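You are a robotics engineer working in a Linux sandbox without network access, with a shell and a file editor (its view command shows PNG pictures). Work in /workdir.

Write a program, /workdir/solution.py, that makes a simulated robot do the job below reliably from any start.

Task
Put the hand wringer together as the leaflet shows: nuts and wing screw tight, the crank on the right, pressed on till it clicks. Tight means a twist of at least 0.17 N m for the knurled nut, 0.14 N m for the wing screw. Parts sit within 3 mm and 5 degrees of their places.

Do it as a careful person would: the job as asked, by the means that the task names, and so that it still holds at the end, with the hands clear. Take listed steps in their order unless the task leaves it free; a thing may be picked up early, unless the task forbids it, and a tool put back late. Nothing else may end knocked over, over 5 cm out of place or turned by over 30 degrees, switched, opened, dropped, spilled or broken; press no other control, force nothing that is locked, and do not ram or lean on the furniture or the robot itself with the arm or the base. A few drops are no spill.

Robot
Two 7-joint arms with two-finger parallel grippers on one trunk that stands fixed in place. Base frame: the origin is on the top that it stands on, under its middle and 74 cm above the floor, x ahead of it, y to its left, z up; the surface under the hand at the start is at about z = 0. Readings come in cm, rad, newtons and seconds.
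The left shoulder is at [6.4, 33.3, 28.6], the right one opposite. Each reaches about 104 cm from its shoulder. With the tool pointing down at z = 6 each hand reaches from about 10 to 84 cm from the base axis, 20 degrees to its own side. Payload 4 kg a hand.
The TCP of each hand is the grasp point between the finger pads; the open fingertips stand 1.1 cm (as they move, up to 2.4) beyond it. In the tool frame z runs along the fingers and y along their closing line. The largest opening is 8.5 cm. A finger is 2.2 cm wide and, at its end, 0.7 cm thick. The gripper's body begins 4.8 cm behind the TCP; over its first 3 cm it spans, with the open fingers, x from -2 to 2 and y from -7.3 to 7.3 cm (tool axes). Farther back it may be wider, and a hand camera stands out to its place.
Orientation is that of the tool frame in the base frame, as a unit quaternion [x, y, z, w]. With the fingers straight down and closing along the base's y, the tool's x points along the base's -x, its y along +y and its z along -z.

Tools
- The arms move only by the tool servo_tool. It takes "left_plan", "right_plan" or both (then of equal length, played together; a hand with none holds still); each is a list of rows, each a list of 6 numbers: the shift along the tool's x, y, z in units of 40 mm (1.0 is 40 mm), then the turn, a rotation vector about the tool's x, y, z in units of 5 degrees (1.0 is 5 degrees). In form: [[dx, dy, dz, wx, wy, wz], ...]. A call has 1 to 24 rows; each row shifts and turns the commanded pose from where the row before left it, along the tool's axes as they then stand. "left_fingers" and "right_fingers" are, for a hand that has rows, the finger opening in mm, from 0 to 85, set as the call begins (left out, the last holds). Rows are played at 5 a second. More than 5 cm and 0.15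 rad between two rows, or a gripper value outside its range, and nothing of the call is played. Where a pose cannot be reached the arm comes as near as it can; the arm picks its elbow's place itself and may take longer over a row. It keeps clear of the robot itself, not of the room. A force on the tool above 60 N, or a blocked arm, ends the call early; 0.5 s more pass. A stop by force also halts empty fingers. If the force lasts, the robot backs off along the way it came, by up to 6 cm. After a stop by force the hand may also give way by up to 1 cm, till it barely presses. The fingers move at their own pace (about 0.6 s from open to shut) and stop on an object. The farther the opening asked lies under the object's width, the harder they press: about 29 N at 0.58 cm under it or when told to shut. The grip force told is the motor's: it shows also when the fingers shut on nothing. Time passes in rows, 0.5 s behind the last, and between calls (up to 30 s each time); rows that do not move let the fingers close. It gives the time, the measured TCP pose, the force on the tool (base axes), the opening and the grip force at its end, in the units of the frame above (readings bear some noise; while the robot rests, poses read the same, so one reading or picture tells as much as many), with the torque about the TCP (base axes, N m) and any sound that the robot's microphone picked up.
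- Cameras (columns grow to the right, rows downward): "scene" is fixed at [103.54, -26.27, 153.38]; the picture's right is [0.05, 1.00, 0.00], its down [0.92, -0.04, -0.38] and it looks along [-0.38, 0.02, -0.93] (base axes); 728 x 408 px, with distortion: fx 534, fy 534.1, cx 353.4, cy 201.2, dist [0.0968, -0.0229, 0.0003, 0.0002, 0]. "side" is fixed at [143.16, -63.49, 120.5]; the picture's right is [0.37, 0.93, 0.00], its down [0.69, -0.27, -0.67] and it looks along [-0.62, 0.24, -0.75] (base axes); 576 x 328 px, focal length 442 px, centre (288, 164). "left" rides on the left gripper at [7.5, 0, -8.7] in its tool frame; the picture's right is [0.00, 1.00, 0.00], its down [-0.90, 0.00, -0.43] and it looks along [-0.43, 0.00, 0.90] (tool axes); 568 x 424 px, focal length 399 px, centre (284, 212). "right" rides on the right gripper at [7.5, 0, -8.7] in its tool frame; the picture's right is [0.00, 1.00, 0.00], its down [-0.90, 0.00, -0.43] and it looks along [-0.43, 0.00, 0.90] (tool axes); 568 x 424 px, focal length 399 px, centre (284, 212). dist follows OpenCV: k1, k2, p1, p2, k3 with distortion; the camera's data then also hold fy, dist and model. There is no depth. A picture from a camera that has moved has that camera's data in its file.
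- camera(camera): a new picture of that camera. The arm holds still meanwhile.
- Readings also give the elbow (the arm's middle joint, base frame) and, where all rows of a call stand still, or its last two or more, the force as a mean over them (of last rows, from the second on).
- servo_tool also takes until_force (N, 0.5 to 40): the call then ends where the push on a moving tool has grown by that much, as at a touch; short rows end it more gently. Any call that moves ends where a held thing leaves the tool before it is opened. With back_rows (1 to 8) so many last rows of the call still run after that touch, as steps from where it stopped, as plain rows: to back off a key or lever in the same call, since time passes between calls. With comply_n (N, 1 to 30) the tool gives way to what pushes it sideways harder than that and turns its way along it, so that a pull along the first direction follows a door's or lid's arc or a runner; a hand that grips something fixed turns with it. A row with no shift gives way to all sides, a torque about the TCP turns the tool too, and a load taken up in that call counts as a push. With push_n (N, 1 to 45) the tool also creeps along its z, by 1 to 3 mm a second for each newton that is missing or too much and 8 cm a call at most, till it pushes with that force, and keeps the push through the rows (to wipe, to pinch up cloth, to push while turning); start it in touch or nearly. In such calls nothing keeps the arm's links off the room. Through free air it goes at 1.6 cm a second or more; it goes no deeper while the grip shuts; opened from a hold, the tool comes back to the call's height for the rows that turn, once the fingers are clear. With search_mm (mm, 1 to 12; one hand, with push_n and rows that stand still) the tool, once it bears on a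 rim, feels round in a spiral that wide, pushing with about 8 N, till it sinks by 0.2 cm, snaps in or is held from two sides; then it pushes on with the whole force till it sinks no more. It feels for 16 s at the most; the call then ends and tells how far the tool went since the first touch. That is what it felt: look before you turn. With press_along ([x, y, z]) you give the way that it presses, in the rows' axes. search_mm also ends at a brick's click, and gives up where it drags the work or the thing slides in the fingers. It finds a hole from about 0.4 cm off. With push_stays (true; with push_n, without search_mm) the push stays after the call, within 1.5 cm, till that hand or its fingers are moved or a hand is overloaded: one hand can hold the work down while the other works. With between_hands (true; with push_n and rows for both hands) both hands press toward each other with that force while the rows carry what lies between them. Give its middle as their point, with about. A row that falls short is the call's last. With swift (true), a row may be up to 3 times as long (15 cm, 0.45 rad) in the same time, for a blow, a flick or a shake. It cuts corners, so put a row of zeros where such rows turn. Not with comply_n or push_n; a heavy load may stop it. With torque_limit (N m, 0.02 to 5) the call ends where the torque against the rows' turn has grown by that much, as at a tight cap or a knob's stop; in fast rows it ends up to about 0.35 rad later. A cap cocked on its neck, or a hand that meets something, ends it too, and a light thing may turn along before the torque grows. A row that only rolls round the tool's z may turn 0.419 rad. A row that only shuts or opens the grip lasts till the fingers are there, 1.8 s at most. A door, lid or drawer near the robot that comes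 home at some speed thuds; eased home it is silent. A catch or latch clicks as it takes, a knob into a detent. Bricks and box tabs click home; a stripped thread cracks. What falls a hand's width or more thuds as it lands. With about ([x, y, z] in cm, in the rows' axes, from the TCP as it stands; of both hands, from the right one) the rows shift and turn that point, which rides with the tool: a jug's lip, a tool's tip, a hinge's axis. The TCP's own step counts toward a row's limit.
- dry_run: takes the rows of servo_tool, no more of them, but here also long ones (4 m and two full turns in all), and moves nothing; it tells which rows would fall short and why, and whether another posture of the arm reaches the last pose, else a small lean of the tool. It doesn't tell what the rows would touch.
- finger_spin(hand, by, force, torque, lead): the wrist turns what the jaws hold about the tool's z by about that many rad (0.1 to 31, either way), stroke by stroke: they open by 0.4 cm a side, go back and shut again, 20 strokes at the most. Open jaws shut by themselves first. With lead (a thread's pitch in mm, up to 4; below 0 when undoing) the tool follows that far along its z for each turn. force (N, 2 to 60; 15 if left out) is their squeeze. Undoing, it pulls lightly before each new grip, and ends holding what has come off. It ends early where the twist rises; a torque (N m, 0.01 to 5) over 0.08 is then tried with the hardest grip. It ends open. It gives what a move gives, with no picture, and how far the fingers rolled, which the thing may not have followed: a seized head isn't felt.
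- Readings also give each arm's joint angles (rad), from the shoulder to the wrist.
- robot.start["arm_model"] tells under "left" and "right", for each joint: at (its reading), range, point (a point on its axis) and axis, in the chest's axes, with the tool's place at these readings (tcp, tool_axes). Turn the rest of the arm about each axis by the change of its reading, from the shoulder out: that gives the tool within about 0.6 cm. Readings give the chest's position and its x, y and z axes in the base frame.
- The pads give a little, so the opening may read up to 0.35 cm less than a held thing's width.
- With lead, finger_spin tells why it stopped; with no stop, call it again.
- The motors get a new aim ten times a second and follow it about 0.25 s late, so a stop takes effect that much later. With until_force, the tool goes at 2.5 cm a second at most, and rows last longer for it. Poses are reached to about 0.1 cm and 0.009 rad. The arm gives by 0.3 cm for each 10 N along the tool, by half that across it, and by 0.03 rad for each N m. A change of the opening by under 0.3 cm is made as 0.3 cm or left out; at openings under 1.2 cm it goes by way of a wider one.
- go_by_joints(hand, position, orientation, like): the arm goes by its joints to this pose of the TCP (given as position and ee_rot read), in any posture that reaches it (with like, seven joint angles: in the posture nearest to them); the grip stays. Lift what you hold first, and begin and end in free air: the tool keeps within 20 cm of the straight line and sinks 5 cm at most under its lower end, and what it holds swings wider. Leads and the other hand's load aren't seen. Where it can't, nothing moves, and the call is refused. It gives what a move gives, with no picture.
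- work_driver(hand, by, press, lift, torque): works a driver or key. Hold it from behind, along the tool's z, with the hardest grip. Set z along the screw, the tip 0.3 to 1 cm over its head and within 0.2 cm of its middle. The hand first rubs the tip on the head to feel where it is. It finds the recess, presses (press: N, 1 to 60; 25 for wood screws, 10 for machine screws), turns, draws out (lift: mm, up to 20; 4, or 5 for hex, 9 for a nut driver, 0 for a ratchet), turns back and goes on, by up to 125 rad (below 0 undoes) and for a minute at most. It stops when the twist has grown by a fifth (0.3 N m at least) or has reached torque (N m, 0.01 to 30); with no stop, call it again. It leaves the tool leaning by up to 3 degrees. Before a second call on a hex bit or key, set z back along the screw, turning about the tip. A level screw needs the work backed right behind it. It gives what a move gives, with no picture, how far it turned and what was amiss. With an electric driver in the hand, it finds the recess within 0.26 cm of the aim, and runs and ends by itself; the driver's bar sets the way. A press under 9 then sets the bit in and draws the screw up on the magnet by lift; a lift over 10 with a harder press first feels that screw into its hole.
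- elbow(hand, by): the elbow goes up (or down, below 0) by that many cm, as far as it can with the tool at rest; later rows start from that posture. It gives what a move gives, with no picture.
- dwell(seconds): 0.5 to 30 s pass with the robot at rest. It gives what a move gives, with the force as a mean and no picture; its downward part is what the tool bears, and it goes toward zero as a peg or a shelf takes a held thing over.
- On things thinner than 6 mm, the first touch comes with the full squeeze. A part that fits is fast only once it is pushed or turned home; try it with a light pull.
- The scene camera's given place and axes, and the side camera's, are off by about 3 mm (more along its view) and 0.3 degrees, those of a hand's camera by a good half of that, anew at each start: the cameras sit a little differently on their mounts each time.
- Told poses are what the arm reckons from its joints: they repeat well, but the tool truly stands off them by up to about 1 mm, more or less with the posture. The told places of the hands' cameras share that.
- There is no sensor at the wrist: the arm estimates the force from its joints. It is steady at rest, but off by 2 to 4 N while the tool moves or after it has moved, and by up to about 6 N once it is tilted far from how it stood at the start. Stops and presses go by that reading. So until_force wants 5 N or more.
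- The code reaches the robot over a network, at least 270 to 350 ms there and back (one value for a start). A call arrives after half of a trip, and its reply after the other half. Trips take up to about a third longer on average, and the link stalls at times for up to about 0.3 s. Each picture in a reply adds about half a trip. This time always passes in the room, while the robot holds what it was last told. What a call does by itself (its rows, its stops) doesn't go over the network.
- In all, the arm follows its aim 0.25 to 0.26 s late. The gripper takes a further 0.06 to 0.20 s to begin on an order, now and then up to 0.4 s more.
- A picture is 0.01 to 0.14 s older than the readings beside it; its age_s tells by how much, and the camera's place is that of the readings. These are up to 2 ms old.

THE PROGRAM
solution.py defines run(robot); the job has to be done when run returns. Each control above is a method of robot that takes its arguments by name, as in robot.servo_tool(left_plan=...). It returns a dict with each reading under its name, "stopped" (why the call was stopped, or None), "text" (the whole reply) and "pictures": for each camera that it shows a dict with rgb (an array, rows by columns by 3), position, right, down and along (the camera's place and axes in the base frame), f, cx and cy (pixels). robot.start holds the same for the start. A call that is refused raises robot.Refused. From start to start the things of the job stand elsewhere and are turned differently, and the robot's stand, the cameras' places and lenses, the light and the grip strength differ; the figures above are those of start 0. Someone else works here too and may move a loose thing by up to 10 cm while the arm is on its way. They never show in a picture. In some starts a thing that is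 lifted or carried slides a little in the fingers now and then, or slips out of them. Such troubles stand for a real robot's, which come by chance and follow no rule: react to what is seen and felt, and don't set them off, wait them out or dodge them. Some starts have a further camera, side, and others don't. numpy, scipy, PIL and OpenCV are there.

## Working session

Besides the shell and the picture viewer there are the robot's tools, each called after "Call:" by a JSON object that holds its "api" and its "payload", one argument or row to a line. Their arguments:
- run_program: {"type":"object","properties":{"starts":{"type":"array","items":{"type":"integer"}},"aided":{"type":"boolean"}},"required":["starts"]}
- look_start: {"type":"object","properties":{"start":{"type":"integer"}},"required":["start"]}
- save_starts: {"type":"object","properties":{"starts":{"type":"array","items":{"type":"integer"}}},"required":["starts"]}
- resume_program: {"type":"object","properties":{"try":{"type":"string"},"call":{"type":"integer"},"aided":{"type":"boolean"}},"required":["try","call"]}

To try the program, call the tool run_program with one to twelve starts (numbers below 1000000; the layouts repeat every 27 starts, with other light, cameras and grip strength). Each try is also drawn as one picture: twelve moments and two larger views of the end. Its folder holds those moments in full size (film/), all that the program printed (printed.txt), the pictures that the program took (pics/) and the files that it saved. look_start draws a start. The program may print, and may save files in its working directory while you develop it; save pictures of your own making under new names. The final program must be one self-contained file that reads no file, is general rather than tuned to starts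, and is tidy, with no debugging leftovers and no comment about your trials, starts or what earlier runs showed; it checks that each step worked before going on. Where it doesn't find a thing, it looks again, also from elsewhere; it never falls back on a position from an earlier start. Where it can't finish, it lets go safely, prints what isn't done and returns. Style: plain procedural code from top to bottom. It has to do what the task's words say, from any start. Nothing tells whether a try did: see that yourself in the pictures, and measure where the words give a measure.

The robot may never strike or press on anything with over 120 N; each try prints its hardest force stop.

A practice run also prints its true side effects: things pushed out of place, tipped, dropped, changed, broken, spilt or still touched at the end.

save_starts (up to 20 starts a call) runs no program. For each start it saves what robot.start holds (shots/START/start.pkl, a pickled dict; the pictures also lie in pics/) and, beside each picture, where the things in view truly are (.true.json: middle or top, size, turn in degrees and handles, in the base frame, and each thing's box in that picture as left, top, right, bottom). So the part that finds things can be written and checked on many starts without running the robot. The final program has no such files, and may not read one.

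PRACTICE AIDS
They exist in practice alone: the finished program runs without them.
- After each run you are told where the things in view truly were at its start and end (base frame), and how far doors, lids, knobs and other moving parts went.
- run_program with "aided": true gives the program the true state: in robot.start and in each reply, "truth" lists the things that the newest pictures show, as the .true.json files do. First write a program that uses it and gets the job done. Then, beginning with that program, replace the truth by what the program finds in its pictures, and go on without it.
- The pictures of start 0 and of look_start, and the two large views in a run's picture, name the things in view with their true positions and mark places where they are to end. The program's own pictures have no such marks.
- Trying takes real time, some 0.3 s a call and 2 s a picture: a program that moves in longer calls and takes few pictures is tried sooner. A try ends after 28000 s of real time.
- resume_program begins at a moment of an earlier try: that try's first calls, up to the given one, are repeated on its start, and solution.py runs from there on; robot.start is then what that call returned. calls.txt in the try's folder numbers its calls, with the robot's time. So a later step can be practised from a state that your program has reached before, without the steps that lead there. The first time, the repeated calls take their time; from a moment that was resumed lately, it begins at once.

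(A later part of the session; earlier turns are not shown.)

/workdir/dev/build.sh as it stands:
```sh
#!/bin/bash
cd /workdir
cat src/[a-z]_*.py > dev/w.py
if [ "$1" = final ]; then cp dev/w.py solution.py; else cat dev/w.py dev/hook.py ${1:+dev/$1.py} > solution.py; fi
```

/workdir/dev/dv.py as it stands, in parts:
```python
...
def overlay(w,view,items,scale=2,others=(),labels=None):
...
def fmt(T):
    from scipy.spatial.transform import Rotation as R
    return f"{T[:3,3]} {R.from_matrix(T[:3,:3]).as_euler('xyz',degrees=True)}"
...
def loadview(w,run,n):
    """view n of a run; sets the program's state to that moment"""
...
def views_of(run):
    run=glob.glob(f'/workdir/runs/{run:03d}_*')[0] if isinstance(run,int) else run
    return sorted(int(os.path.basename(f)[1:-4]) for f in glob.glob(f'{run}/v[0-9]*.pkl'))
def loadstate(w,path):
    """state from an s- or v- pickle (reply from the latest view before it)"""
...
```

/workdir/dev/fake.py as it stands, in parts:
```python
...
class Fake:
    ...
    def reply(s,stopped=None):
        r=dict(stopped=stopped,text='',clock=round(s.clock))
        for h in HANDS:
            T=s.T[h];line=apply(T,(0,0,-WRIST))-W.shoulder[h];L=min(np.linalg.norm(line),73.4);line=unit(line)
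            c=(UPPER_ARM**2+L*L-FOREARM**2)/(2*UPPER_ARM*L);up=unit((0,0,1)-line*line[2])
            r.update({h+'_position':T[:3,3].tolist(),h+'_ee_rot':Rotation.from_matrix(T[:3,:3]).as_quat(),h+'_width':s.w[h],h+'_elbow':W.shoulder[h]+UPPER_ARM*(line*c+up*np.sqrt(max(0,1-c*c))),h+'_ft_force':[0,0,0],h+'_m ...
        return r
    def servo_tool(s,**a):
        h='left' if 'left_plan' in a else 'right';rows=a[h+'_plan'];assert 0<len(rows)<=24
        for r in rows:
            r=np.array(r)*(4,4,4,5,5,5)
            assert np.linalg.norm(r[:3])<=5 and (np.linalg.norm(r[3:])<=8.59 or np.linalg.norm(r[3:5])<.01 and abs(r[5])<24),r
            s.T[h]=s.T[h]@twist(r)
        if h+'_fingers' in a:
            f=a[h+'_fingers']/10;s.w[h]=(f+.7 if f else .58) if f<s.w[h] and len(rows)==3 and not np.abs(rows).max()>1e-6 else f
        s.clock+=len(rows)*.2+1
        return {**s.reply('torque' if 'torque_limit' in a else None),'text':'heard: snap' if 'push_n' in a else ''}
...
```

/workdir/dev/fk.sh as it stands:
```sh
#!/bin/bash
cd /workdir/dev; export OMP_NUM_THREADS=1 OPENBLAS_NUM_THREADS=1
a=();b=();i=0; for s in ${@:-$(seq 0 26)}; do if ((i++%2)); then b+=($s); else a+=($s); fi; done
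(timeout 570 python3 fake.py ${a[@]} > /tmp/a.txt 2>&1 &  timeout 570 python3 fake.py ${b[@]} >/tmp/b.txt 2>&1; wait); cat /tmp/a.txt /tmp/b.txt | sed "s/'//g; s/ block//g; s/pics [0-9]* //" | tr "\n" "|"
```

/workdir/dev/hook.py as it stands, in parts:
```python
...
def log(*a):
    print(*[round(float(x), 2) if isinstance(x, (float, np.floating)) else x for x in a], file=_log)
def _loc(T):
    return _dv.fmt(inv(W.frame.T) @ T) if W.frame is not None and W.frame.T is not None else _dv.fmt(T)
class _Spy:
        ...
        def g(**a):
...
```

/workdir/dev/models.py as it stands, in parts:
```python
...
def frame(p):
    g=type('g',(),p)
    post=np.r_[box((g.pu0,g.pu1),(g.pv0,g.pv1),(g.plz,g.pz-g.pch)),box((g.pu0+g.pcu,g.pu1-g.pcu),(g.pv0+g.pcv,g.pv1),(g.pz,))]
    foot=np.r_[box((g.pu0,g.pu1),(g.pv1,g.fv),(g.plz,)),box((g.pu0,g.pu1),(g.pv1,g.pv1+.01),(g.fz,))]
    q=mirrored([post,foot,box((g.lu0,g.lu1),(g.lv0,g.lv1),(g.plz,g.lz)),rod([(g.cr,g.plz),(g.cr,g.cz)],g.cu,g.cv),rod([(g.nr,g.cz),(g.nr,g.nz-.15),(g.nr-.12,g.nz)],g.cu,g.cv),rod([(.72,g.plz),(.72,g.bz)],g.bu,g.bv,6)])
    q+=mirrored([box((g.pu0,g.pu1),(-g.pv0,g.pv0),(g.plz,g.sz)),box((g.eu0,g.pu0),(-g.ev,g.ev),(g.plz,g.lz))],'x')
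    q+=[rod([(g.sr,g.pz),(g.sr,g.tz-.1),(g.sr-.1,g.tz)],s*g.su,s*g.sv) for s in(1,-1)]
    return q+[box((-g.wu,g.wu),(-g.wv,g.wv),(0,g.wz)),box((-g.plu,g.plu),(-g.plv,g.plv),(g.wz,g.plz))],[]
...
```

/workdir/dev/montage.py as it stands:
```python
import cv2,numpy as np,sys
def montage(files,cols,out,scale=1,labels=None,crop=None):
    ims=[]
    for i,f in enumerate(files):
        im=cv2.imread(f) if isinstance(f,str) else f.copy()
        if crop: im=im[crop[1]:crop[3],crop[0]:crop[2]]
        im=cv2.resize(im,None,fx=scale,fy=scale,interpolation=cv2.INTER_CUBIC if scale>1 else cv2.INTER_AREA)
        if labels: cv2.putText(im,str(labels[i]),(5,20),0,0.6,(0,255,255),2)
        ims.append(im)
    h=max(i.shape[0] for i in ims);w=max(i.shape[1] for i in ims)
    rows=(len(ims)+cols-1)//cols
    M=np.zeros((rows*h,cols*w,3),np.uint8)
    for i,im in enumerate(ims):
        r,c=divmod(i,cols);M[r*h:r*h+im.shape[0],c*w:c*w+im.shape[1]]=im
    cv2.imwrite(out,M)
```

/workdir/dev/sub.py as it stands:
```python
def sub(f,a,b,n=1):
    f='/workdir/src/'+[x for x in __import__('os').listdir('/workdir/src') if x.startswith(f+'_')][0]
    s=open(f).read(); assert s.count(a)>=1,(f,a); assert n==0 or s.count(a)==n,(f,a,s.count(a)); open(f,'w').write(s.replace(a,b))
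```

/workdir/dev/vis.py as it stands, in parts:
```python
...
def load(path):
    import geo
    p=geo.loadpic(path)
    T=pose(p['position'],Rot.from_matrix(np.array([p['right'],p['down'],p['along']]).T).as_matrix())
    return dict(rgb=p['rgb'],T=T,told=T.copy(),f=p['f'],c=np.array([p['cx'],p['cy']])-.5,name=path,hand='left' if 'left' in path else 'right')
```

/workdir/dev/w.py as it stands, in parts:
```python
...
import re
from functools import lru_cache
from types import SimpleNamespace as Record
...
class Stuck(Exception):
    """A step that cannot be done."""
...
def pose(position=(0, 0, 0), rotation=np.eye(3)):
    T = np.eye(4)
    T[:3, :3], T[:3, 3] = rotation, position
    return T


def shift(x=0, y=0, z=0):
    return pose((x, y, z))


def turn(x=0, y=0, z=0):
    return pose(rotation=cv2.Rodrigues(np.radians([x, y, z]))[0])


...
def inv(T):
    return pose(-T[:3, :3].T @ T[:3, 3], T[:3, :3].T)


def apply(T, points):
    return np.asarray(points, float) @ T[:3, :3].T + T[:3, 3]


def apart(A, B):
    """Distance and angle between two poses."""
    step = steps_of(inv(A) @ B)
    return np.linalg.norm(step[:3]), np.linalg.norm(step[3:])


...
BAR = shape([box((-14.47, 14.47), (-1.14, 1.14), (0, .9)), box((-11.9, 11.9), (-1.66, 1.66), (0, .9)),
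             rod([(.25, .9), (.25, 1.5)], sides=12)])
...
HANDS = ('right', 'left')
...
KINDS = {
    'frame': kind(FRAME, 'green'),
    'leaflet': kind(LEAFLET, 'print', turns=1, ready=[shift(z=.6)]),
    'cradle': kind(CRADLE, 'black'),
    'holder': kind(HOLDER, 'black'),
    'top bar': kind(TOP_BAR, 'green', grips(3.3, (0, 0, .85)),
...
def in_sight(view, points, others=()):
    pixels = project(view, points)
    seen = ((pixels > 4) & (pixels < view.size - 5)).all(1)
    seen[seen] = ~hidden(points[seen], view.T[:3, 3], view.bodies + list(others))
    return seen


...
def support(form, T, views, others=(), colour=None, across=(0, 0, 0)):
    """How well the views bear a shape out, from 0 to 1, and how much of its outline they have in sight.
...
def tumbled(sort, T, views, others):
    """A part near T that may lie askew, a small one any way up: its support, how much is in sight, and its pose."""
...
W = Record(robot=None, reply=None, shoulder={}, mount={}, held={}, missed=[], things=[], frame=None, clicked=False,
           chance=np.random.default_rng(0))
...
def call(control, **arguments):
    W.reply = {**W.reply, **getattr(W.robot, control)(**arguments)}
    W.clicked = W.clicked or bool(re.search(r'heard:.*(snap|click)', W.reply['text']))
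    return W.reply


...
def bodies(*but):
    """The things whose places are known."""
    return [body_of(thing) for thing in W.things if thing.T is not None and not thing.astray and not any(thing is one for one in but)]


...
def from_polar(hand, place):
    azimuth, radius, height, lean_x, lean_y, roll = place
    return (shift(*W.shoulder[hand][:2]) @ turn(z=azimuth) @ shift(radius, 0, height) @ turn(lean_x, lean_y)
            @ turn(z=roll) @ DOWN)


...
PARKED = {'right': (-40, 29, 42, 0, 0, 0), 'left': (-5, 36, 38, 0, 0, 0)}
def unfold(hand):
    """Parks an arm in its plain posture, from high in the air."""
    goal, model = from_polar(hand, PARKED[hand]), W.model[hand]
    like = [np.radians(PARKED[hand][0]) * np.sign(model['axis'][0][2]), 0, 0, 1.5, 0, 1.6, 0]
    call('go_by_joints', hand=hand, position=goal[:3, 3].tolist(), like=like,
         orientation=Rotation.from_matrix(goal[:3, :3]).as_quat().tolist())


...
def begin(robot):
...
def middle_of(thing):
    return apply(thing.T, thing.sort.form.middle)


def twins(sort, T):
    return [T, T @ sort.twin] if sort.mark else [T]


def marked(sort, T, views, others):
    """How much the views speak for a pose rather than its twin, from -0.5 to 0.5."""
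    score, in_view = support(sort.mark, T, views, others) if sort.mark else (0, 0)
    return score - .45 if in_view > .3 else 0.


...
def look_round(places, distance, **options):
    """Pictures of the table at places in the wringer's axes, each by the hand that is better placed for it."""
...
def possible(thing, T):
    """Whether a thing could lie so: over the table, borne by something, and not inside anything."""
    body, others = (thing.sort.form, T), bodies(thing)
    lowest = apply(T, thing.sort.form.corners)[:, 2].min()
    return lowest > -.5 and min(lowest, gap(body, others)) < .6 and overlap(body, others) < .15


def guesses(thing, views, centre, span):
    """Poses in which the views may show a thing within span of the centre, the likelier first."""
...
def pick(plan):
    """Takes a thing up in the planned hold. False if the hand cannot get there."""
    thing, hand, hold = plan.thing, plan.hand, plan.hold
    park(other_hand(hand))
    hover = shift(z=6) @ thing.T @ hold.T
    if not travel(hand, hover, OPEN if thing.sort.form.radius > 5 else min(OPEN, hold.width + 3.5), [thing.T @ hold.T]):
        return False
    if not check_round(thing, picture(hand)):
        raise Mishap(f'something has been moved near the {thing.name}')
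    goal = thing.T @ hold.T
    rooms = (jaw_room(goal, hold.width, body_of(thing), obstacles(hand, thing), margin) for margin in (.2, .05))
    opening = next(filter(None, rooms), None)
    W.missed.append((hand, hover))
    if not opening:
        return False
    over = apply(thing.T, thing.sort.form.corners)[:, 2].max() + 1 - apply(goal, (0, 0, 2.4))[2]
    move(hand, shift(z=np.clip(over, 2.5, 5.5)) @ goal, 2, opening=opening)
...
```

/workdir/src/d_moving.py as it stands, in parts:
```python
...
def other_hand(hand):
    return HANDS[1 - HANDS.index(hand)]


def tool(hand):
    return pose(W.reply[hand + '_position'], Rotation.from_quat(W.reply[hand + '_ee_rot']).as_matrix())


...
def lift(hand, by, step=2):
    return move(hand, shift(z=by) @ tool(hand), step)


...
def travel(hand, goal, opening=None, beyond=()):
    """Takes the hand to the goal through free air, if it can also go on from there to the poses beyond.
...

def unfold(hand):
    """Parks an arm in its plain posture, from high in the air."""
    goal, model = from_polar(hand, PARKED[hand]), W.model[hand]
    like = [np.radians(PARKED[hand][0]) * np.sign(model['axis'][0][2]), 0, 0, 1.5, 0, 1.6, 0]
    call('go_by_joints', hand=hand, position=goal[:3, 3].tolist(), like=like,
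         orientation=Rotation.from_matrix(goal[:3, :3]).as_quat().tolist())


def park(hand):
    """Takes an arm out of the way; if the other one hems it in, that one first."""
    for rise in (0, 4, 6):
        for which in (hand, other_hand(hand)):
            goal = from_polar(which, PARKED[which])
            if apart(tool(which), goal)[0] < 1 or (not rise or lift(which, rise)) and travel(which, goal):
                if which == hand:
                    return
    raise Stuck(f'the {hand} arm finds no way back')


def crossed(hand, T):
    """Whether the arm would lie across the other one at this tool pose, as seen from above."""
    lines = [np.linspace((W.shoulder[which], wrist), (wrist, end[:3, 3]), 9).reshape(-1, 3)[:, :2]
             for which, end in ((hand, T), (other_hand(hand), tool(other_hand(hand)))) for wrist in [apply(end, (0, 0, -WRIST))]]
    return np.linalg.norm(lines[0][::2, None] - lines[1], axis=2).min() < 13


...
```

```bash
cd /workdir && awk '/^===== 7/{f=1} /^===== 8/{f=0} f' runs/026_start22/log.txt | sed -E "s/servo_tool //; s/'//g; s/_plan//; s/ +/ /g" | cut -c1-170 | awk '/dry/{n++; if(n>2)next} {print}' | head -40; cat > dev/t_tmp.py <<'EOF'
from dv import *; import w; from w import *
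run='/workdir/runs/026_start22'
for n in views_of(run):
    if 290<n<420:
        d=pickle.load(open(f'{run}/v{n:03d}.pkl','rb')); print(n, d['reply']['left_joint angles'])
print(d['state']['model']['left']['range'], d['state']['model']['right']['range'])
EOF
cd dev; python3 t_tmp.py | uniq -f1
```

```text
===== 7 spring call 268 clock 579.2 cpu 78 wall 849
relay spring left 0.0 [22.47 11.92 3.44] [179.95 -0.03 147.62]
#270 585.2 {right: 9} [ 1.16 7.02 34.42] [ 179.86 0.28 -128.5 ] F[0.6, 2.3, -2.2] w3.71 g0.1 
#271 587.1 {right: 5} [-4.89 16.86 39.44] [-179.95 0.04 -159.52] F[0.4, 1.3, -1.7] w3.71 g0.0 
#272 588.5 {right: 3} [-6.38 22.53 42.03] [ 179.9 0.11 -175.16] F[0.2, 1.0, 0.0] w3.71 g0.1 
#273 590.4 elbow {hand: left, by: 30} [ 24.56 -11.2 29.09] [-122.16 -0.01 45.49] F[1.0, -2.6, -0.2] w8.5 g0.0 left hand out of reach, approached as far as the arm can: ro
#274 dry left hand would fall short: row 9, 10, 11, 12, 13, 14, 15, 16, 17, 18, 19, 20, 21, 22, 23, 24 (row 9: joint 1 at its end (1 is at the shoulder); short by 1.2 cm 
#275 dry left hand would fall short: row 9, 10, 11, 12, 13, 14, 15, 16, 17, 18, 19, 20, 21, 22, 23, 24 (row 9: joint 1 at its end (1 is at the shoulder); short by 0.9 cm 
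relay spring left 0.0 [22.47 11.92 3.44] [179.94 -0.02 162.62]
#277 594.3 elbow {hand: left, by: 30} [ 24.56 -11.18 29.1 ] [-122.06 -0.01 45.49] F[0.9, -2.7, -0.3] w8.5 g0.0 left hand out of reach, approached as far as the arm can: r
relay spring left 0.0 [22.47 11.92 3.44] [179.94 -0. 177.62]
#281 598.1 elbow {hand: left, by: 30} [ 24.56 -11.18 29.1 ] [-122.06 -0.01 45.49] F[0.9, -2.7, -0.3] w8.5 g0.0 left hand out of reach, approached as far as the arm can: r
relay spring left 0.0 [22.47 11.92 3.44] [ 179.94 0.01 -167.38]
#285 601.9 elbow {hand: left, by: 30} [ 24.56 -11.18 29.1 ] [-122.06 -0.01 45.49] F[0.9, -2.8, -0.2] w8.5 g0.0 left hand out of reach, approached as far as the arm can: r
relay spring left 0.0 [22.47 11.92 3.44] [ 179.95 0.03 -152.38]
#289 605.5 elbow {hand: left, by: 30} [ 24.56 -11.18 29.1 ] [-122.06 -0.01 45.49] F[0.8, -2.8, -0.3] w8.5 g0.1 left hand out of reach, approached as far as the arm can: r
relay spring left 0.0 [22.47 11.92 3.44] [ 179.95 0.04 -137.38]
#293 609.2 elbow {hand: left, by: 30} [ 24.56 -11.18 29.1 ] [-122.06 -0.01 45.49] F[0.9, -2.6, -0.2] w8.5 g0.1 left hand out of reach, approached as far as the arm can: r
relay spring left 0.0 [22.47 11.92 3.44] [ 179.97 0.05 -122.38]
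#297 613.5 elbow {hand: left, by: 30} [ 24.56 -11.18 29.1 ] [-122.06 -0.01 45.49] F[0.9, -2.8, -0.3] w8.5 g0.1 left hand out of reach, approached as far as the arm can: r
relay spring left 0.0 [22.47 11.92 3.44] [-179.95 -0.04 42.62]
#301 617.8 elbow {hand: left, by: 30} [ 24.56 -11.18 29.1 ] [-122.06 -0.01 45.49] F[0.9, -2.9, -0.2] w8.5 g0.0 left hand out of reach, approached as far as the arm can: r
relay spring left 0.0 [22.47 11.92 3.44] [ 179.98 0.06 -107.38]
#305 621.7 elbow {hand: left, by: 30} [ 24.56 -11.18 29.1 ] [-122.06 -0.01 45.49] F[0.8, -2.8, -0.3] w8.5 g0.0 left hand out of reach, approached as far as the arm can: r
relay spring left 0.0 [22.47 11.92 3.44] [-179.95 -0.03 27.62]
#309 625.9 elbow {hand: left, by: 30} [ 24.56 -11.18 29.1 ] [-122.06 -0.01 45.49] F[1.0, -2.8, -0.3] w8.5 g0.2 left hand out of reach, approached as far as the arm can: r
relay spring left 0.0 [22.47 11.92 3.44] [180. 0.06 -92.38]
#313 630.0 elbow {hand: left, by: 30} [ 24.56 -11.18 29.1 ] [-122.06 -0.01 45.49] F[0.9, -2.9, -0.2] w8.5 g0.1 left hand out of reach, approached as far as the arm can: r
relay spring left 0.0 [22.47 11.92 3.44] [-179.94 -0.01 12.62]
#317 634.2 elbow {hand: left, by: 30} [ 24.56 -11.18 29.1 ] [-122.06 -0.01 45.49] F[0.9, -2.7, -0.3] w8.5 g0.1 left hand out of reach, approached as far as the arm can: r
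relay spring left 0.0 [22.47 11.92 3.44] [-179.99 0.06 -77.38]
#321 638.0 elbow {hand: left, by: 30} [ 24.56 -11.18 29.1 ] [-122.06 -0.01 45.49] F[1.0, -2.8, -0.1] w8.5 g0.1 left hand out of reach, approached as far as the arm can: r
relay spring left 0.0 [22.47 11.92 3.44] [-179.94 0. -2.38]
#325 642.5 elbow {hand: left, by: 30} [ 24.56 -11.18 29.1 ] [-122.06 -0.01 45.49] F[0.9, -2.8, -0.2] w8.5 g0.1 left hand out of reach, approached as far as the arm can: r
relay spring left 1.0 [22.15 12.12 3.4 ] [179.95 11.97 147.61]
#329 646.7 elbow {hand: left, by: 30} [ 24.56 -11.18 29.1 ] [-122.06 -0.01 45.49] F[0.8, -2.9, -0.2] w8.5 g0.0 left hand out of reach, approached as far as the arm can: r
#331 653.0 {left: 24, left_fingers: 52.0} [26.33 2.96 33.99] [174.58 -7.5 121.17] F[0.2, -1.5, 0.2] w5.19 g0.1 
#332 656.8 {left: 15, left_fingers: 52.0} [22.17 12.19 9.41] [179.84 11.81 147.38] F[0.5, -0.9, 1.9] w5.19 g0.0 
#333 659.3 elbow {hand: left, by: 30} [22.16 12.19 9.47] [179.85 11.82 147.47] F[-0.9, -0.4, 0.7] w5.19 g0.1 left hand out of reach, approached as far as the arm can: row
p334 check spring 0.84 1.0 [-0.07 0.04 0. -0. -0. 0.02]
334 [1.508, 0.993, 0.269, 0.983, -0.225, 1.4, 0.082]
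341 [1.374, 0.602, 0.262, 1.986, -0.154, 0.784, 0.297]
353 [0.737, 0.122, 0.759, 1.524, -0.086, 1.529, 0.115]
366 [1.319, 0.581, 0.188, 1.377, 0.407, 0.496, 1.646]
369 [1.318, 0.579, 0.188, 1.377, 0.407, 0.496, 1.644]
383 [1.564, 0.485, 0.264, 2.039, -0.206, 0.644, 0.41]
396 [1.171, 0.756, 0.059, 0.935, -0.045, 1.447, 1.234]
400 [1.171, 0.77, 0.051, 1.021, -0.04, 1.349, 1.232]
405 [1.166, 0.764, 0.04, 0.937, -0.03, 1.445, 1.223]
411 [0.625, 0.11, 0.625, 1.531, -0.065, 1.522, 0.086]
419 [0.625, 0.11, 0.623, 1.529, -0.065, 1.522, 0.086]
[[-3.05433, 3.05433], [-2.19911, 2.19911], [-3.05433, 3.05433], [0.03491, 2.53073], [-3.05433, 3.05433], [-2.04204, 2.04204], [-3.05433, 3.05433]] [[-3.05433, 3.05433], [-2.19911, 2.19911], [-3.05433, 3.05433], [0.03491, 2.53073], [-3.05433, 3.05433], [-2.04204, 2.04204], [-3.05433, 3.05433]]
```

```bash
cd /workdir/dev && cat > x_f.py <<'EOF'
def run(robot):
    import traceback
    try:
        begin(robot)
        for hand in ('left', 'right'): unfold(hand); log('Q',W.reply[hand+'_joint angles'])
        hand='left'
        goal=from_polar(hand,PARKED[hand])
        for like,T in (([.2,.1,.1,1.5,-3,-1.5,3],goal@turn(z=-25)@turn(x=20)),([.2,.1,.1,1.5,3,-1.5,-3],goal@turn(z=25)@turn(x=-20)),([.2,.1,.1,1.5,2.5,-1.5,-2.5],goal),([2.5,.1,-2.5,1.5,0,1.5,0],goal)):
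            try:
                call('go_by_joints',hand=hand,position=T[:3,3].tolist(),like=like,orientation=Rotation.from_matrix(T[:3,:3]).as_quat().tolist())
                log('Q',W.reply['left_joint angles'])
                unfold(hand); log('Q',W.reply['left_joint angles'])
            except robot.Refused as e: log('refused',e)
    except Exception as e:
        log('CRASH', ''.join(traceback.format_exc().splitlines(True)[-9:]))
EOF
bash build.sh x_f
```

```text
(no output)
```

Call:
{"api": "run_program", "payload": {
  "starts": [0]
}}

```text
start 0: the program ran to its end; ended at 72 s after 9 calls; force stops 0; side effects: none; picture: runs/028_start0/film.png
truly, at the start (base frame, cm): drip pan middle [29.6, 10.6, 0.8], turned 131.0 degrees; bearing block middle [22.1, -22.1, 2.8], turned 104.0 degrees; bearing block middle [17.7, -26.6, 2.8], turned 131.0 degrees; long roller middle [67.3, -40.2, 2.2], turned -135.0 degrees; short roller middle [42.6, -15.4, 2.2], turned -135.0 degrees; pressure block middle [25.1, -14.1, 1.5], turned 134.0 degrees; pressure block middle [11.4, -14.4, 1.5], turned 150.0 degrees; coil spring middle [18.4, -18.8, 1.1], turned 100.0 degrees; coil spring middle [6.5, -17.4, 1.1], turned 159.0 degrees; pressure bar middle [56.9, -15.7, 0.8], turned 131.0 degrees; thrust pad middle [31.7, -14.6, 0.5], turned 167.0 degrees; top bar middle [79.4, -40.2, 1.0], turned 140.0 degrees; feed board middle [67.7, -50.0, 0.6], turned 138.0 degrees; feed board middle [61.5, -60.3, 0.6], turned 144.0 degrees; knurled nut middle [14.1, -23.1, 0.8], turned 156.0 degrees; knurled nut middle [19.1, 5.8, 0.8], turned 148.0 degrees
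truly, at the end (base frame, cm): drip pan middle [29.6, 10.6, 0.8], turned 131.0 degrees; bearing block middle [22.1, -22.1, 2.8], turned 104.0 degrees; bearing block middle [17.7, -26.6, 2.8], turned 131.0 degrees; long roller middle [67.3, -40.2, 2.2], turned -135.0 degrees; short roller middle [42.6, -15.4, 2.2], turned -135.0 degrees; pressure block middle [25.1, -14.1, 1.5], turned 134.0 degrees; pressure block middle [11.4, -14.4, 1.5], turned 150.0 degrees; coil spring middle [18.4, -18.8, 1.1], turned 100.0 degrees; coil spring middle [6.5, -17.4, 1.1], turned 159.0 degrees; pressure bar middle [56.9, -15.7, 0.8], turned 131.0 degrees; thrust pad middle [31.7, -14.6, 0.5], turned 167.0 degrees; top bar middle [79.4, -40.2, 1.0], turned 140.0 degrees; feed board middle [67.7, -50.0, 0.6], turned 138.0 degrees; feed board middle [61.5, -60.3, 0.6], turned 144.0 degrees; knurled nut middle [14.1, -23.1, 0.8], turned 156.0 degrees; knurled nut middle [19.1, 5.8, 0.8], turned 148.0 degrees
```

```bash
cd /workdir && cut -c1-220 runs/028_start0/log.txt
```

```text
#1 7.5 go_by_joints {'hand': 'left'} [41.89 29.86 38.03] [179.78  -0.12  -5.04] F[1.5, -1.2, -0.9] w8.53 g0.1 
Q [0.201, 0.105, 0.136, 1.511, -0.017, 1.524, 0.024]
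#2 15.7 go_by_joints {'hand': 'right'} [ 28.22 -51.64  42.03] [-179.89    0.04  -40.13] F[2.4, -0.3, -1.5] w8.53 g0.0 
Q [-0.546, -0.061, 0.145, 1.553, 0.007, 1.648, -0.009]
#3 go_by_joints {'hand': 'left'} REFUSED it found no way there; nothing moved
refused it found no way there; nothing moved
#4 28.2 go_by_joints {'hand': 'left'} [41.88 29.87 37.97] [159.91   0.21 -30.06] F[0.3, 0.4, 0.0] w8.53 g0.1 
Q [0.045, 0.248, 0.26, 1.403, 2.819, -1.735, -2.419]
#5 41.8 go_by_joints {'hand': 'left'} [41.85 29.89 38.01] [-179.88   -0.22   -4.82] F[1.5, 1.0, -0.6] w8.53 g0.0 
Q [0.213, 0.103, 0.147, 1.515, -0.012, 1.522, 0.017]
#6 55.0 go_by_joints {'hand': 'left'} [41.86 29.85 38.  ] [179.88   0.22  -5.16] F[0.4, 0.2, -1.0] w8.53 g0.1 
Q [0.745, 0.12, 0.77, 1.525, 3.056, -1.532, -3.028]
#7 go_by_joints {'hand': 'left'} REFUSED it found no way there; nothing moved
refused it found no way there; nothing moved
#8 70.4 go_by_joints {'hand': 'left'} [41.88 29.79 37.96] [-179.76   -0.22   -4.82] F[1.2, 1.0, -0.8] w8.53 g0.2 
Q [0.07, 0.108, -0.021, 1.511, 0.005, 1.52, -0.007]
#9 71.6 go_by_joints {'hand': 'left'} [41.89 29.79 37.96] [-179.76   -0.22   -4.82] F[1.2, 1.0, -1.0] w8.53 g0.1 
Q [0.07, 0.108, -0.021, 1.511, 0.005, 1.52, -0.007]
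```

```bash
cd /workdir/dev && cat > t_edit.py <<'EOF'
from sub import sub
s = open('../src/d_moving.py').read()
a = s.index('def unfold'); b = s.index('def crossed')
s = s[:a] + '''def unfold(hand):
    """Parks an arm in its plain posture, from high in the air."""
    goal = from_polar(hand, PARKED[hand])
    for swivel in (0, .3, -.3):
        like = [np.radians(PARKED[hand][0]) * np.sign(W.model[hand]['axis'][0][2]) + swivel, 0, swivel, 1.5, 0, 1.6, 0]
        with suppress(W.robot.Refused):
            call('go_by_joints', hand=hand, position=goal[:3, 3].tolist(), like=like,
                 orientation=Rotation.from_matrix(goal[:3, :3]).as_quat().tolist())
            break


def park(hand):
    """Takes an arm out of the way; if the other one hems it in, that one first. A wound-up arm is unfolded."""
    for rise, which in itertools.product((0, 4, 6, 8), (hand, other_hand(hand))):
        goal = from_polar(which, PARKED[which])
        parked = apart(tool(which), goal)[0] < 1 or (not rise or lift(which, rise)) and travel(which, goal)
        joints = W.reply[which + '_joint angles']
        if tool(which)[2, 3] > 36 and (joints[5] < 0 or abs(joints[2]) > 1.7 or rise and not parked):
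            unfold(which)
        if apart(tool(hand), from_polar(hand, PARKED[hand]))[0] < 1:
            return
    raise Stuck(f'the {hand} arm finds no way back')


''' + s[b:]
open('../src/d_moving.py', 'w').write(s)
sub('a', 'from functools', 'from contextlib import suppress\nfrom functools')
sub('g', '''[thing.T @ hold.T]):
        return False
''', '''[thing.T @ hold.T]):
        park(hand)
        return False
''')
EOF
python3 t_edit.py; sed -i "s/h+'_ft_force':\[0,0,0\]/h+'_joint angles':[0,0,0,1,0,1,0],h+'_ft_force':[0,0,0]/" fake.py; bash build.sh x_a; bash fk.sh 10 11 12 13 14 15 16 17 18 19 20 21 22 23 24 25 26
cat > t_tmp.py <<'EOF'
from dv import *; import w; from w import *
import glob
for run in sorted(glob.glob('/workdir/runs/026_start*')):
    q=np.array([[pickle.load(open(f'{run}/v{n:03d}.pkl','rb'))['reply'][h+'_joint angles'] for h in HANDS] for n in views_of(run)])
    print(run[-2:], np.abs(q[:,:,2]).max(0), (np.abs(q[:,:,2])>1.7).sum(0), np.abs(q[:,:,0]).max(0))
EOF
python3 t_tmp.py
```

```text
10 ok sim 1045 cpu 40 [r:pressure]|12 ok sim 1043 cpu 34 [r:pressure, r:spring]|14 ok sim 1126 cpu 52 [r:bearing, r:bearing, r:pressure, r:spring]|16 ok sim 1075 cpu 34 [r:bearing, r:pressure, r:spring]|18 ok sim 1016 cpu 41 [r:spring]|20 ok sim 1050 cpu 31 [r:pressure, r:spring]|22 ok sim 1024 cpu 34 [r:pressure, r:spring]|24 ok sim 1073 cpu 33 [r:bearing, r:spring]|26 ok sim 1078 cpu 34 [r:spring, r:spring]|11 ok sim 1065 cpu 33 [r:bearing, r:spring]|13 ok sim 1006 cpu 36 [r:pressure]|15 ok sim 1043 cpu 30 [r:pressure, r:spring]|17 ok sim 1025 cpu 31 [r:pressure]|19 ok sim 1079 cpu 32 [r:pressure, r:spring]|21 ok sim 1094 cpu 32 [r:pressure, r:spring, r:spring]|23 ok sim 1063 cpu 42 [r:pressure, r:spring]|25 ok sim 1012 cpu 34 []|13 [1.09 0.52] [0 0] [1.7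 1.5]
15 [1.19 1.38] [0 0] [2.42 1.9 ]
16 [0.78 0.97] [0 0] [1.41 1.82]
17 [1.12 1.9 ] [0 2] [2.19 2.52]
18 [0.7 0.7] [0 0] [1.02 1.74]
19 [0.87 0.74] [0 0] [1.65 1.65]
21 [0.58 0.73] [0 0] [0.76 1.87]
22 [1.05 1.55] [0 0] [2.04 2.52]
```

```bash
cd /workdir && for f in runs/0{15,18,19,2}*/log.txt; do awk -v f=$(echo $f | cut -d/ -f2) '/left the tool/{l=$0} /slipped out/{ sub(/^(p[0-9]+)+/,"",l); split(l,a,"["); r=l; sub(/.*stopped in row /,"",r); sub(/ .*/,"",r); print f, $3,$4, "| " substr(l,1,70), "row", r; l=""; want=1} /TRUE/ && want==1 {print "      ->", substr($0,1,90); want=0}' $f; done | sed -E "s/servo_tool //; s/'//g; s/_plan//; s/ +/ /g" | cut -c1-150
```

```text
015_start2 drip pan | #41 104.5 {right: 4} [ 33.22 -20.41 6.31] [-179.91 row 4
015_start2 pressure block | #210 381.4 {right: 4} [25.08 2.52 6.76] [179.99 1 row 4
015_start2 spring has | #334 578.1 {right: 11} [21.98 -3.36 24.05] [179.99 row 8
015_start2 spring has | #364 631.8 {right: 4} [26.46 -1.47 6.28] [179.68 1 row 3
015_start9 bearing block | #114 255.6 {right: 24} [-12.99 -0.73 34.11] [179.8 row 24
018_start2 bearing block | #79 176.3 {right: 7} [ 1.74 12.56 11.57] [-179.52 row 5
018_start5 bearing block | #95 218.7 {right: 24} [ 18.45 -36.19 10.71] [-179.7 row 8
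018_start9 spring has | #311 644.6 {right: 9, until_force: 20} [39.52 1.8 row 9
026_start16 pressure block | #235 483.5 {right: 24} [22.79 -3.45 10.01] [-179.44 row 9
 -> TRUE pressure block [20.7 0.2 1.49] off [-0.01 -0.03 0. ] tilt 0 yaw 137.0
026_start16 spring has | #446 901.2 {right: 24} [-20.11 -11.14 8.16] [179.8 row 22
 -> TRUE spring [-13.81 -13.8 0.81] off [-0.01 0.01 -0.03] tilt 90 yaw -144.0
026_start16 spring has | #471 947.6 {right: 22} [ 17.44 -19.45 5.87] [-150. row 17
 -> TRUE spring [ 20.06 -15.99 0.78] off [-0.08 -0.02 -0.03] tilt 90 yaw -105.0
026_start18 pressure bar | #407 812.3 {right: 8} [ 0.1 -13.07 19.19] [-179.9 row 5
 -> TRUE pressure bar [ -0.28 -13.24 1.7 ] off [-0.61 -3.07 -0.55] tilt 0 yaw 135.0
026_start19 thrust pad | #410 862.5 {right: 12} [ 17.25 -12.81 7.53] [ 179. row 5
 -> TRUE thrust pad [27.7 -8.84 1.17] off [ 0.02 0.04 -0.09] tilt 85 yaw 161.0
```

```bash
cd /workdir/dev && cat > t_edit.py <<'EOF'
from sub import sub
sub('c', '''def tumbled(sort, T, views, others):
    """A part near T that may lie askew, a small one any way up: its support, how much is in sight, and its pose."""
''', '''def tumbled(sort, T, views, others, spread=.6):
    """A part near T that may lie askew, a small one any way up: its support, how much is in sight, and its pose."""
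''')
sub('c', '''    axes = Rotation.from_rotvec(chance.normal(size=(count, 3)) * (9 if form.radius < 6 else .12)).as_matrix() @ T[:3, :3]
    middles, best = middle + chance.normal(size=(count, 3)) * .6, []
    for blur in np.geomspace(.8, .08, 16):
''', '''    levers = np.sqrt(form.radius ** 2 - (form.high - form.middle) ** 2) + .3
    angles = 9 if form.radius < 6 else np.minimum(spread, 1.5) * 3 / levers
    axes = T[:3, :3] @ Rotation.from_rotvec(chance.normal(size=(count, 3)) * angles).as_matrix()
    middles, best = middle + chance.normal(size=(count, 3)) * spread, []
    for blur in np.geomspace(.6 + spread / 3, .08, 16):
''')
sub('c', '''        axes = Rotation.from_rotvec(strides[..., 3:].reshape(-1, 3) * 1.5 / form.radius).as_matrix() @ axes.repeat(family, 0)
''', '''        axes = axes.repeat(family, 0) @ Rotation.from_rotvec(strides[..., 3:].reshape(-1, 3) * 1.5 / levers).as_matrix()
''')
sub('e', '''    for spot in sorted(spots, key=lambda spot: np.linalg.norm(spot - centre))[:4 + span // 8]:
        near = sorted((view for view in views if in_sight(view, spot[None], others)[0]),
                      key=lambda view: np.linalg.norm(view.T[:3, 3] - spot))
        if near:
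            score, in_view, T = tumbled(sort, pose(spot - sort.form.middle), near[:3], others)
            found.append((score * min(1, in_view + .4) * (.9 if possible(thing, T) else .7), T))
''', '''    starts = [pose(spot - sort.form.middle) for spot in sorted(spots, key=lambda spot: np.linalg.norm(spot - centre))]
    if sort.form.radius > 6 and thing.T is not None:
        starts = [shift(z=z - centre[2]) @ thing.T for z in np.arange(2, centre[2] + 3, 5)]
    for T in starts[:5 + span // 8]:
        points = apply(T, sort.form.inner[:20])
        near = sorted((view for view in views if in_sight(view, points, others).mean() > .2),
                      key=lambda view: np.linalg.norm(view.T[:3, 3] - points[0]))
        if near:
            score, in_view, T = tumbled(sort, T, near[:3], others, 3 if sort.form.radius > 6 else .6)
            found.append((score * min(1, in_view + .4) * (.9 if possible(thing, T) else .7), T))
''')
sub('e', "views = views + look_round(places, 36, leans=leans)", "views = views + look_round(places, max(36, centre[2] + 22), leans=leans)")
EOF
python3 t_edit.py; bash build.sh x_a; cat > t_tmp.py <<'EOF'
from dv import *; import w; from w import *
w.log=print; w._loc=lambda T:fmt(inv(W.frame.T)@T); w._truth=lambda *a:None
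print({k: round(s.form.radius,1) for k,s in KINDS.items()})
for run, name, ns in (('026_start18','pressure bar',(409,419)), ('026_start19','thrust pad',(412,427))):
    run='/workdir/runs/'+run
    vs=[n for n in views_of(run) if ns[0]<=n<=ns[1]]; print(vs)
    views=[loadview(w,run,n) for n in vs[::-1]][::-1]
    thing=next(t for t in W.things if t.name==name)
    t=time.time(); g=guesses(thing, views[:1], middle_of(thing), 15); print(time.time()-t)
    for T in g[:2]:
        t=time.time(); s,i,T=tumbled(thing.sort,T,views[-3:],bodies(thing)); print(round(s,2),round(i,2),w._loc(T),[round(marked(thing.sort,X,views[-3:],bodies(thing)),2) for X in twins(thing.sort,T)],time.time()-t)
EOF
python3 t_tmp.py
```

```text
{'frame': np.float64(21.1), 'leaflet': np.float64(25.9), 'cradle': np.float64(10.3), 'holder': np.float64(2.3), 'top bar': np.float64(14.9), 'feed board': np.float64(10.3), 'long roller': np.float64(15.9), 'short roller': np.float64(15.0), 'drip pan': np.float64(11.4), 'pressure bar': np.float64(14.6), 'crank': np.float64(5.8), 'pressure block': np.float64(2.7), 'spring': np.float64(1.6), 'thrust pad': np.float64(1.7), 'knurled nut': np.float64(1.9), 'bearing block': np.float64(3.6), 'wing screw': np.float64(3.5)}
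[410, 413, 416, 419]
  guesses pressure bar 15 [(0.83, [-0.0, -10.1, 0.8]), (0.89, [-0.3, -13.4, 1.0]), (0.76, [-0.2, -13.1, 1.9]), (0.56, [-1.4, -11.6, 6.5]), (0.47, [0.9, -11.3, 7.5])]
3.318066358566284
0.88 0.97 [ -0.4  -13.35   2.5 ] [-165.84    0.44    0.16] [0.0] 1.982264757156372
0.75 1.0 [  0.   -10.37   1.53] [-15.59   0.11   0.01] [0.0] 2.0039236545562744
[413, 419, 423, 427]
  guesses thrust pad 15 [(0.86, [27.7, -8.9, 1.1]), (0.85, [27.5, -8.8, 1.5]), (0.55, [31.7, -11.3, 2.2])]
1.739678144454956
0.84 1.0 [27.93 -9.31  1.21] [  81.59  -46.7  -143.8 ] [0.0, np.float64(0.13)] 1.673407793045044
0.84 1.0 [27.93 -9.31  1.21] [  78.44   60.34 -159.94] [0.0, np.float64(0.19)] 1.5864527225494385
```

```bash
cd /workdir/dev && cat > t_tmp.py <<'EOF'
from dv import *; import w; from w import *
w.log=print; w._loc=lambda T:fmt(inv(W.frame.T)@T); w._truth=lambda *a:None
run='/workdir/runs/026_start18'
views=[loadview(w,run,n) for n in (410,413,416,419)]
thing=next(t for t in W.things if t.name=='pressure bar')
T=W.frame.T@pose((-.4,-13.35,2.5),Rotation.from_euler('xyz',(-165.84,.44,.16),degrees=True).as_matrix())
montage([overlay(w,v,[(BAR,T)] if i%2 else [],1.3) for i,v in enumerate(views)],2,'/workdir/v/a.png')
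EOF
python3 t_tmp.py
```

```text
(no output)
```

View /workdir/v/a.png

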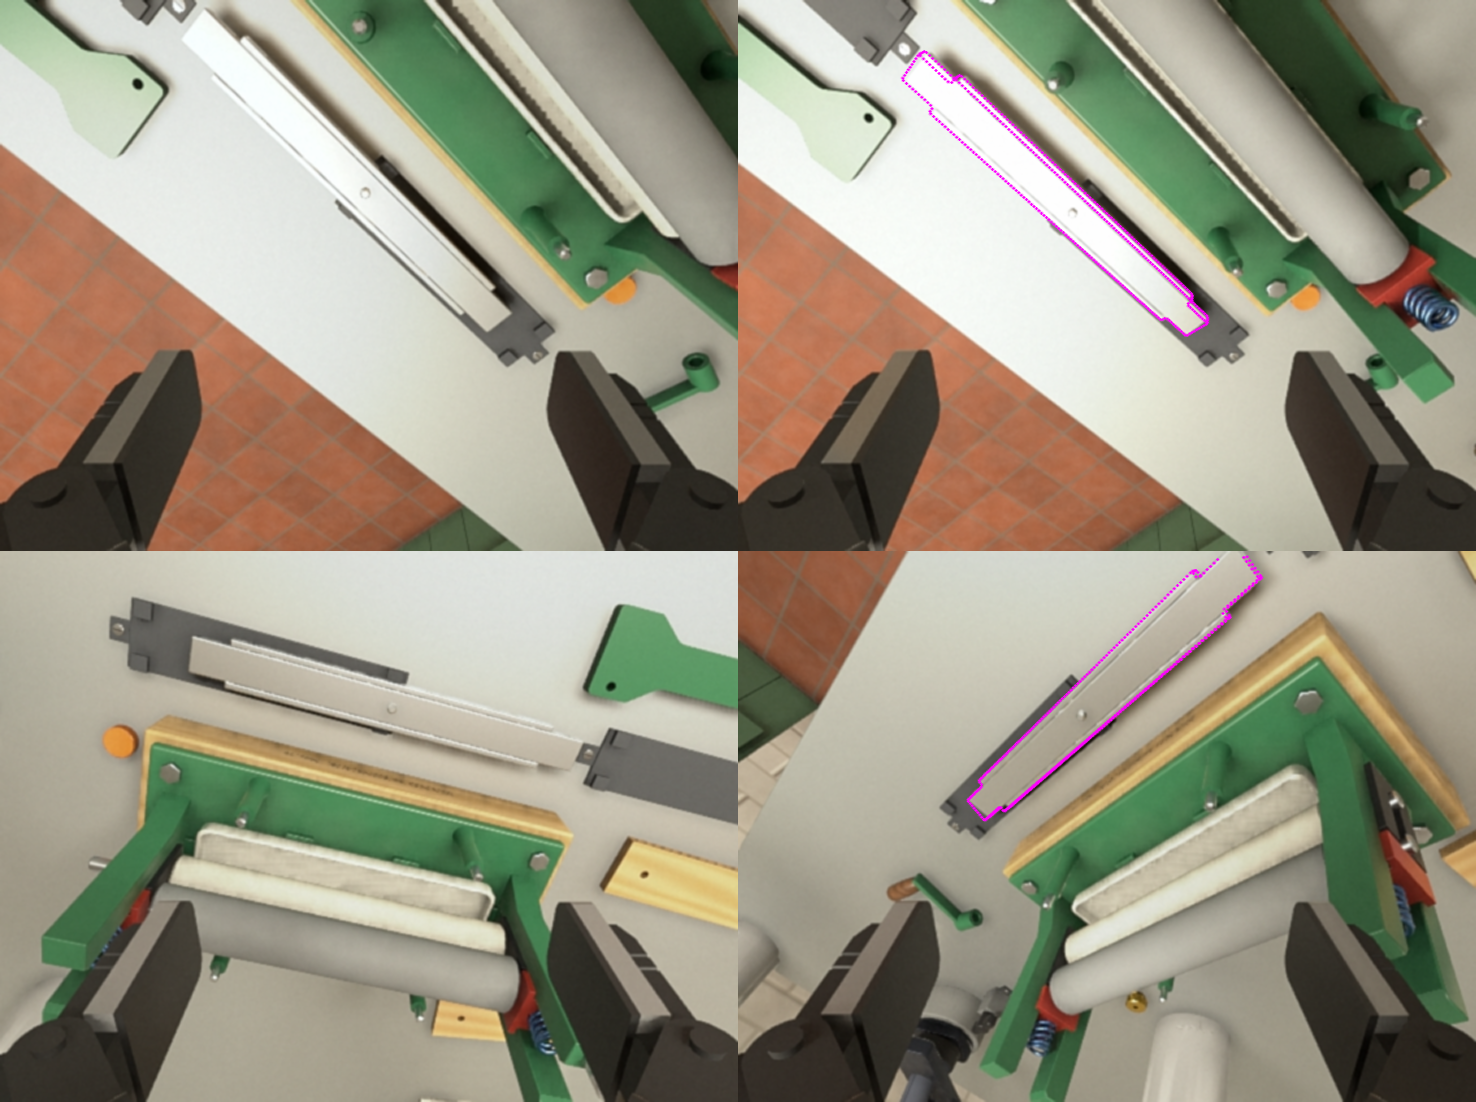

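```bash
cd /workdir/dev && cat > t_tmp.py <<'EOF'
from dv import *; import w; from w import *
w.log=print; w._loc=lambda T:fmt(inv(W.frame.T)@T); w._truth=lambda *a:None
run='/workdir/runs/026_start18'
views=[loadview(w,run,n) for n in (410,413,416,419)]
thing=next(t for t in W.things if t.name=='pressure bar')
P=lambda p,e:W.frame.T@pose(p,Rotation.from_euler('xyz',e,degrees=True).as_matrix())
A=P((-.4,-13.35,2.5),(-165.84,.44,.16)); o=bodies(thing)
for T in (A,A@shift(z=.9)@turn(x=180),P((0,-10.37,1.53),(-15.59,.11,.01)),P((0,-10.1,.05),(0,0,0))):
    for vs in (views[:1],views[1:]):
        print(w._loc(T),len(vs),np.round(support(BAR,T,vs,o,'pale'),2),np.round(support(BAR,T,vs,o,across=T[:3,0]),2))
montage([overlay(w,v,[(BAR,P((0,-10.37,1.53),(-15.59,.11,.01)))],.9) for i,v in enumerate(views[1:])],3,'/workdir/v/a.png')
EOF
python3 t_tmp.py
```

```text
[ -0.4  -13.35   2.5 ] [-165.84    0.44    0.16] 1 [0.79 0.97] [0.19 0.97]
[ -0.4  -13.35   2.5 ] [-165.84    0.44    0.16] 3 [0.88 0.97] [0.42 0.97]
[ -0.41 -13.13   1.63] [14.16  0.44  0.16] 1 [0.76 1.  ] [0.19 1.  ]
[ -0.41 -13.13   1.63] [14.16  0.44  0.16] 3 [0.86 1.  ] [0.39 1.  ]
[  0.   -10.37   1.53] [-15.59   0.11   0.01] 1 [0.48 0.92] [0.16 0.92]
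[  0.   -10.37   1.53] [-15.59   0.11   0.01] 3 [0.75 1.  ] [0.08 1.  ]
[  0.   -10.1    0.05] [0. 0. 0.] 1 [0.77 0.87] [0.12 0.87]
[  0.   -10.1    0.05] [0. 0. 0.] 3 [0.47 0.83] [0.09 0.83]
```

View /workdir/v/a.png

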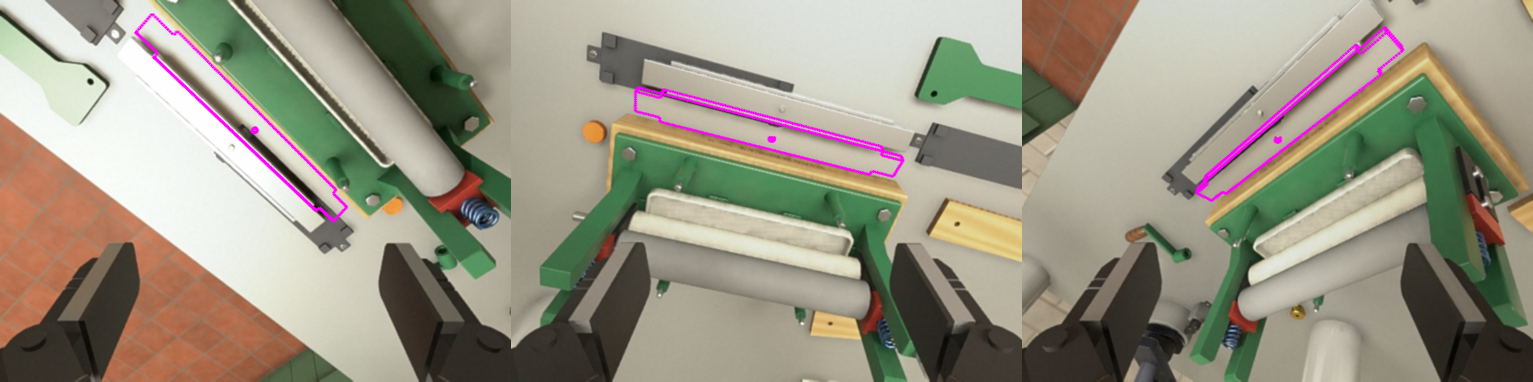

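```bash
cd /workdir/dev && cat > t_tmp.py <<'EOF'
from dv import *; import w; from w import *
w.log=print; w._loc=lambda T:fmt(inv(W.frame.T)@T); w._truth=lambda *a:None
import collections
res=collections.defaultdict(list)
for run in sorted(glob.glob('/workdir/runs/026_start*')):
    if not os.path.exists(run+'/s0.pkl'): continue
    n0=pickle.load(open(run+'/s0.pkl','rb'))['n']
    views=[loadview(w,run,n) for n in views_of(run) if n<=n0][1:]
    loadstate(w,run+'/s0.pkl')
    for t in W.things:
        if t.sort.form.radius>6 and not t.fixed:
            o=bodies(t)
            res[t.name].append((support(t.sort.form,t.T,views,o,t.sort.colour)[0],support(t.sort.form,t.T,views,o,across=t.T[:3,0])[0]))
for k,v in res.items(): print(k,np.array(v).T)
EOF
python3 t_tmp.py
```

```text
top bar [[0.96 0.82 0.95 0.76 0.93 0.96 0.85]
 [0.9  0.89 0.89 0.81 0.86 0.89 0.91]]
feed board [[0.98 0.97 0.99 0.97 0.97 0.91 0.57 0.67 0.98 0.97 0.98 0.98 0.98 0.93]
 [0.96 0.91 0.96 0.97 0.93 0.92 0.92 0.91 0.99 0.92 0.96 0.95 0.95 0.95]]
long roller [[0.84 0.81 0.84 0.66 0.86 0.89 0.86]
 [0.69 0.65 0.71 0.56 0.74 0.77 0.74]]
short roller [[0.89 0.84 0.87 0.84 0.87 0.89 0.7 ]
 [0.77 0.69 0.71 0.7  0.71 0.77 0.55]]
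drip pan [[0.7  0.66 0.64 0.63 0.72 0.67 0.69]
 [0.65 0.56 0.56 0.54 0.65 0.67 0.55]]
pressure bar [[0.91 0.68 0.91 0.86 0.93 0.87 0.74]
 [0.8  0.52 0.7  0.67 0.74 0.72 0.49]]
```

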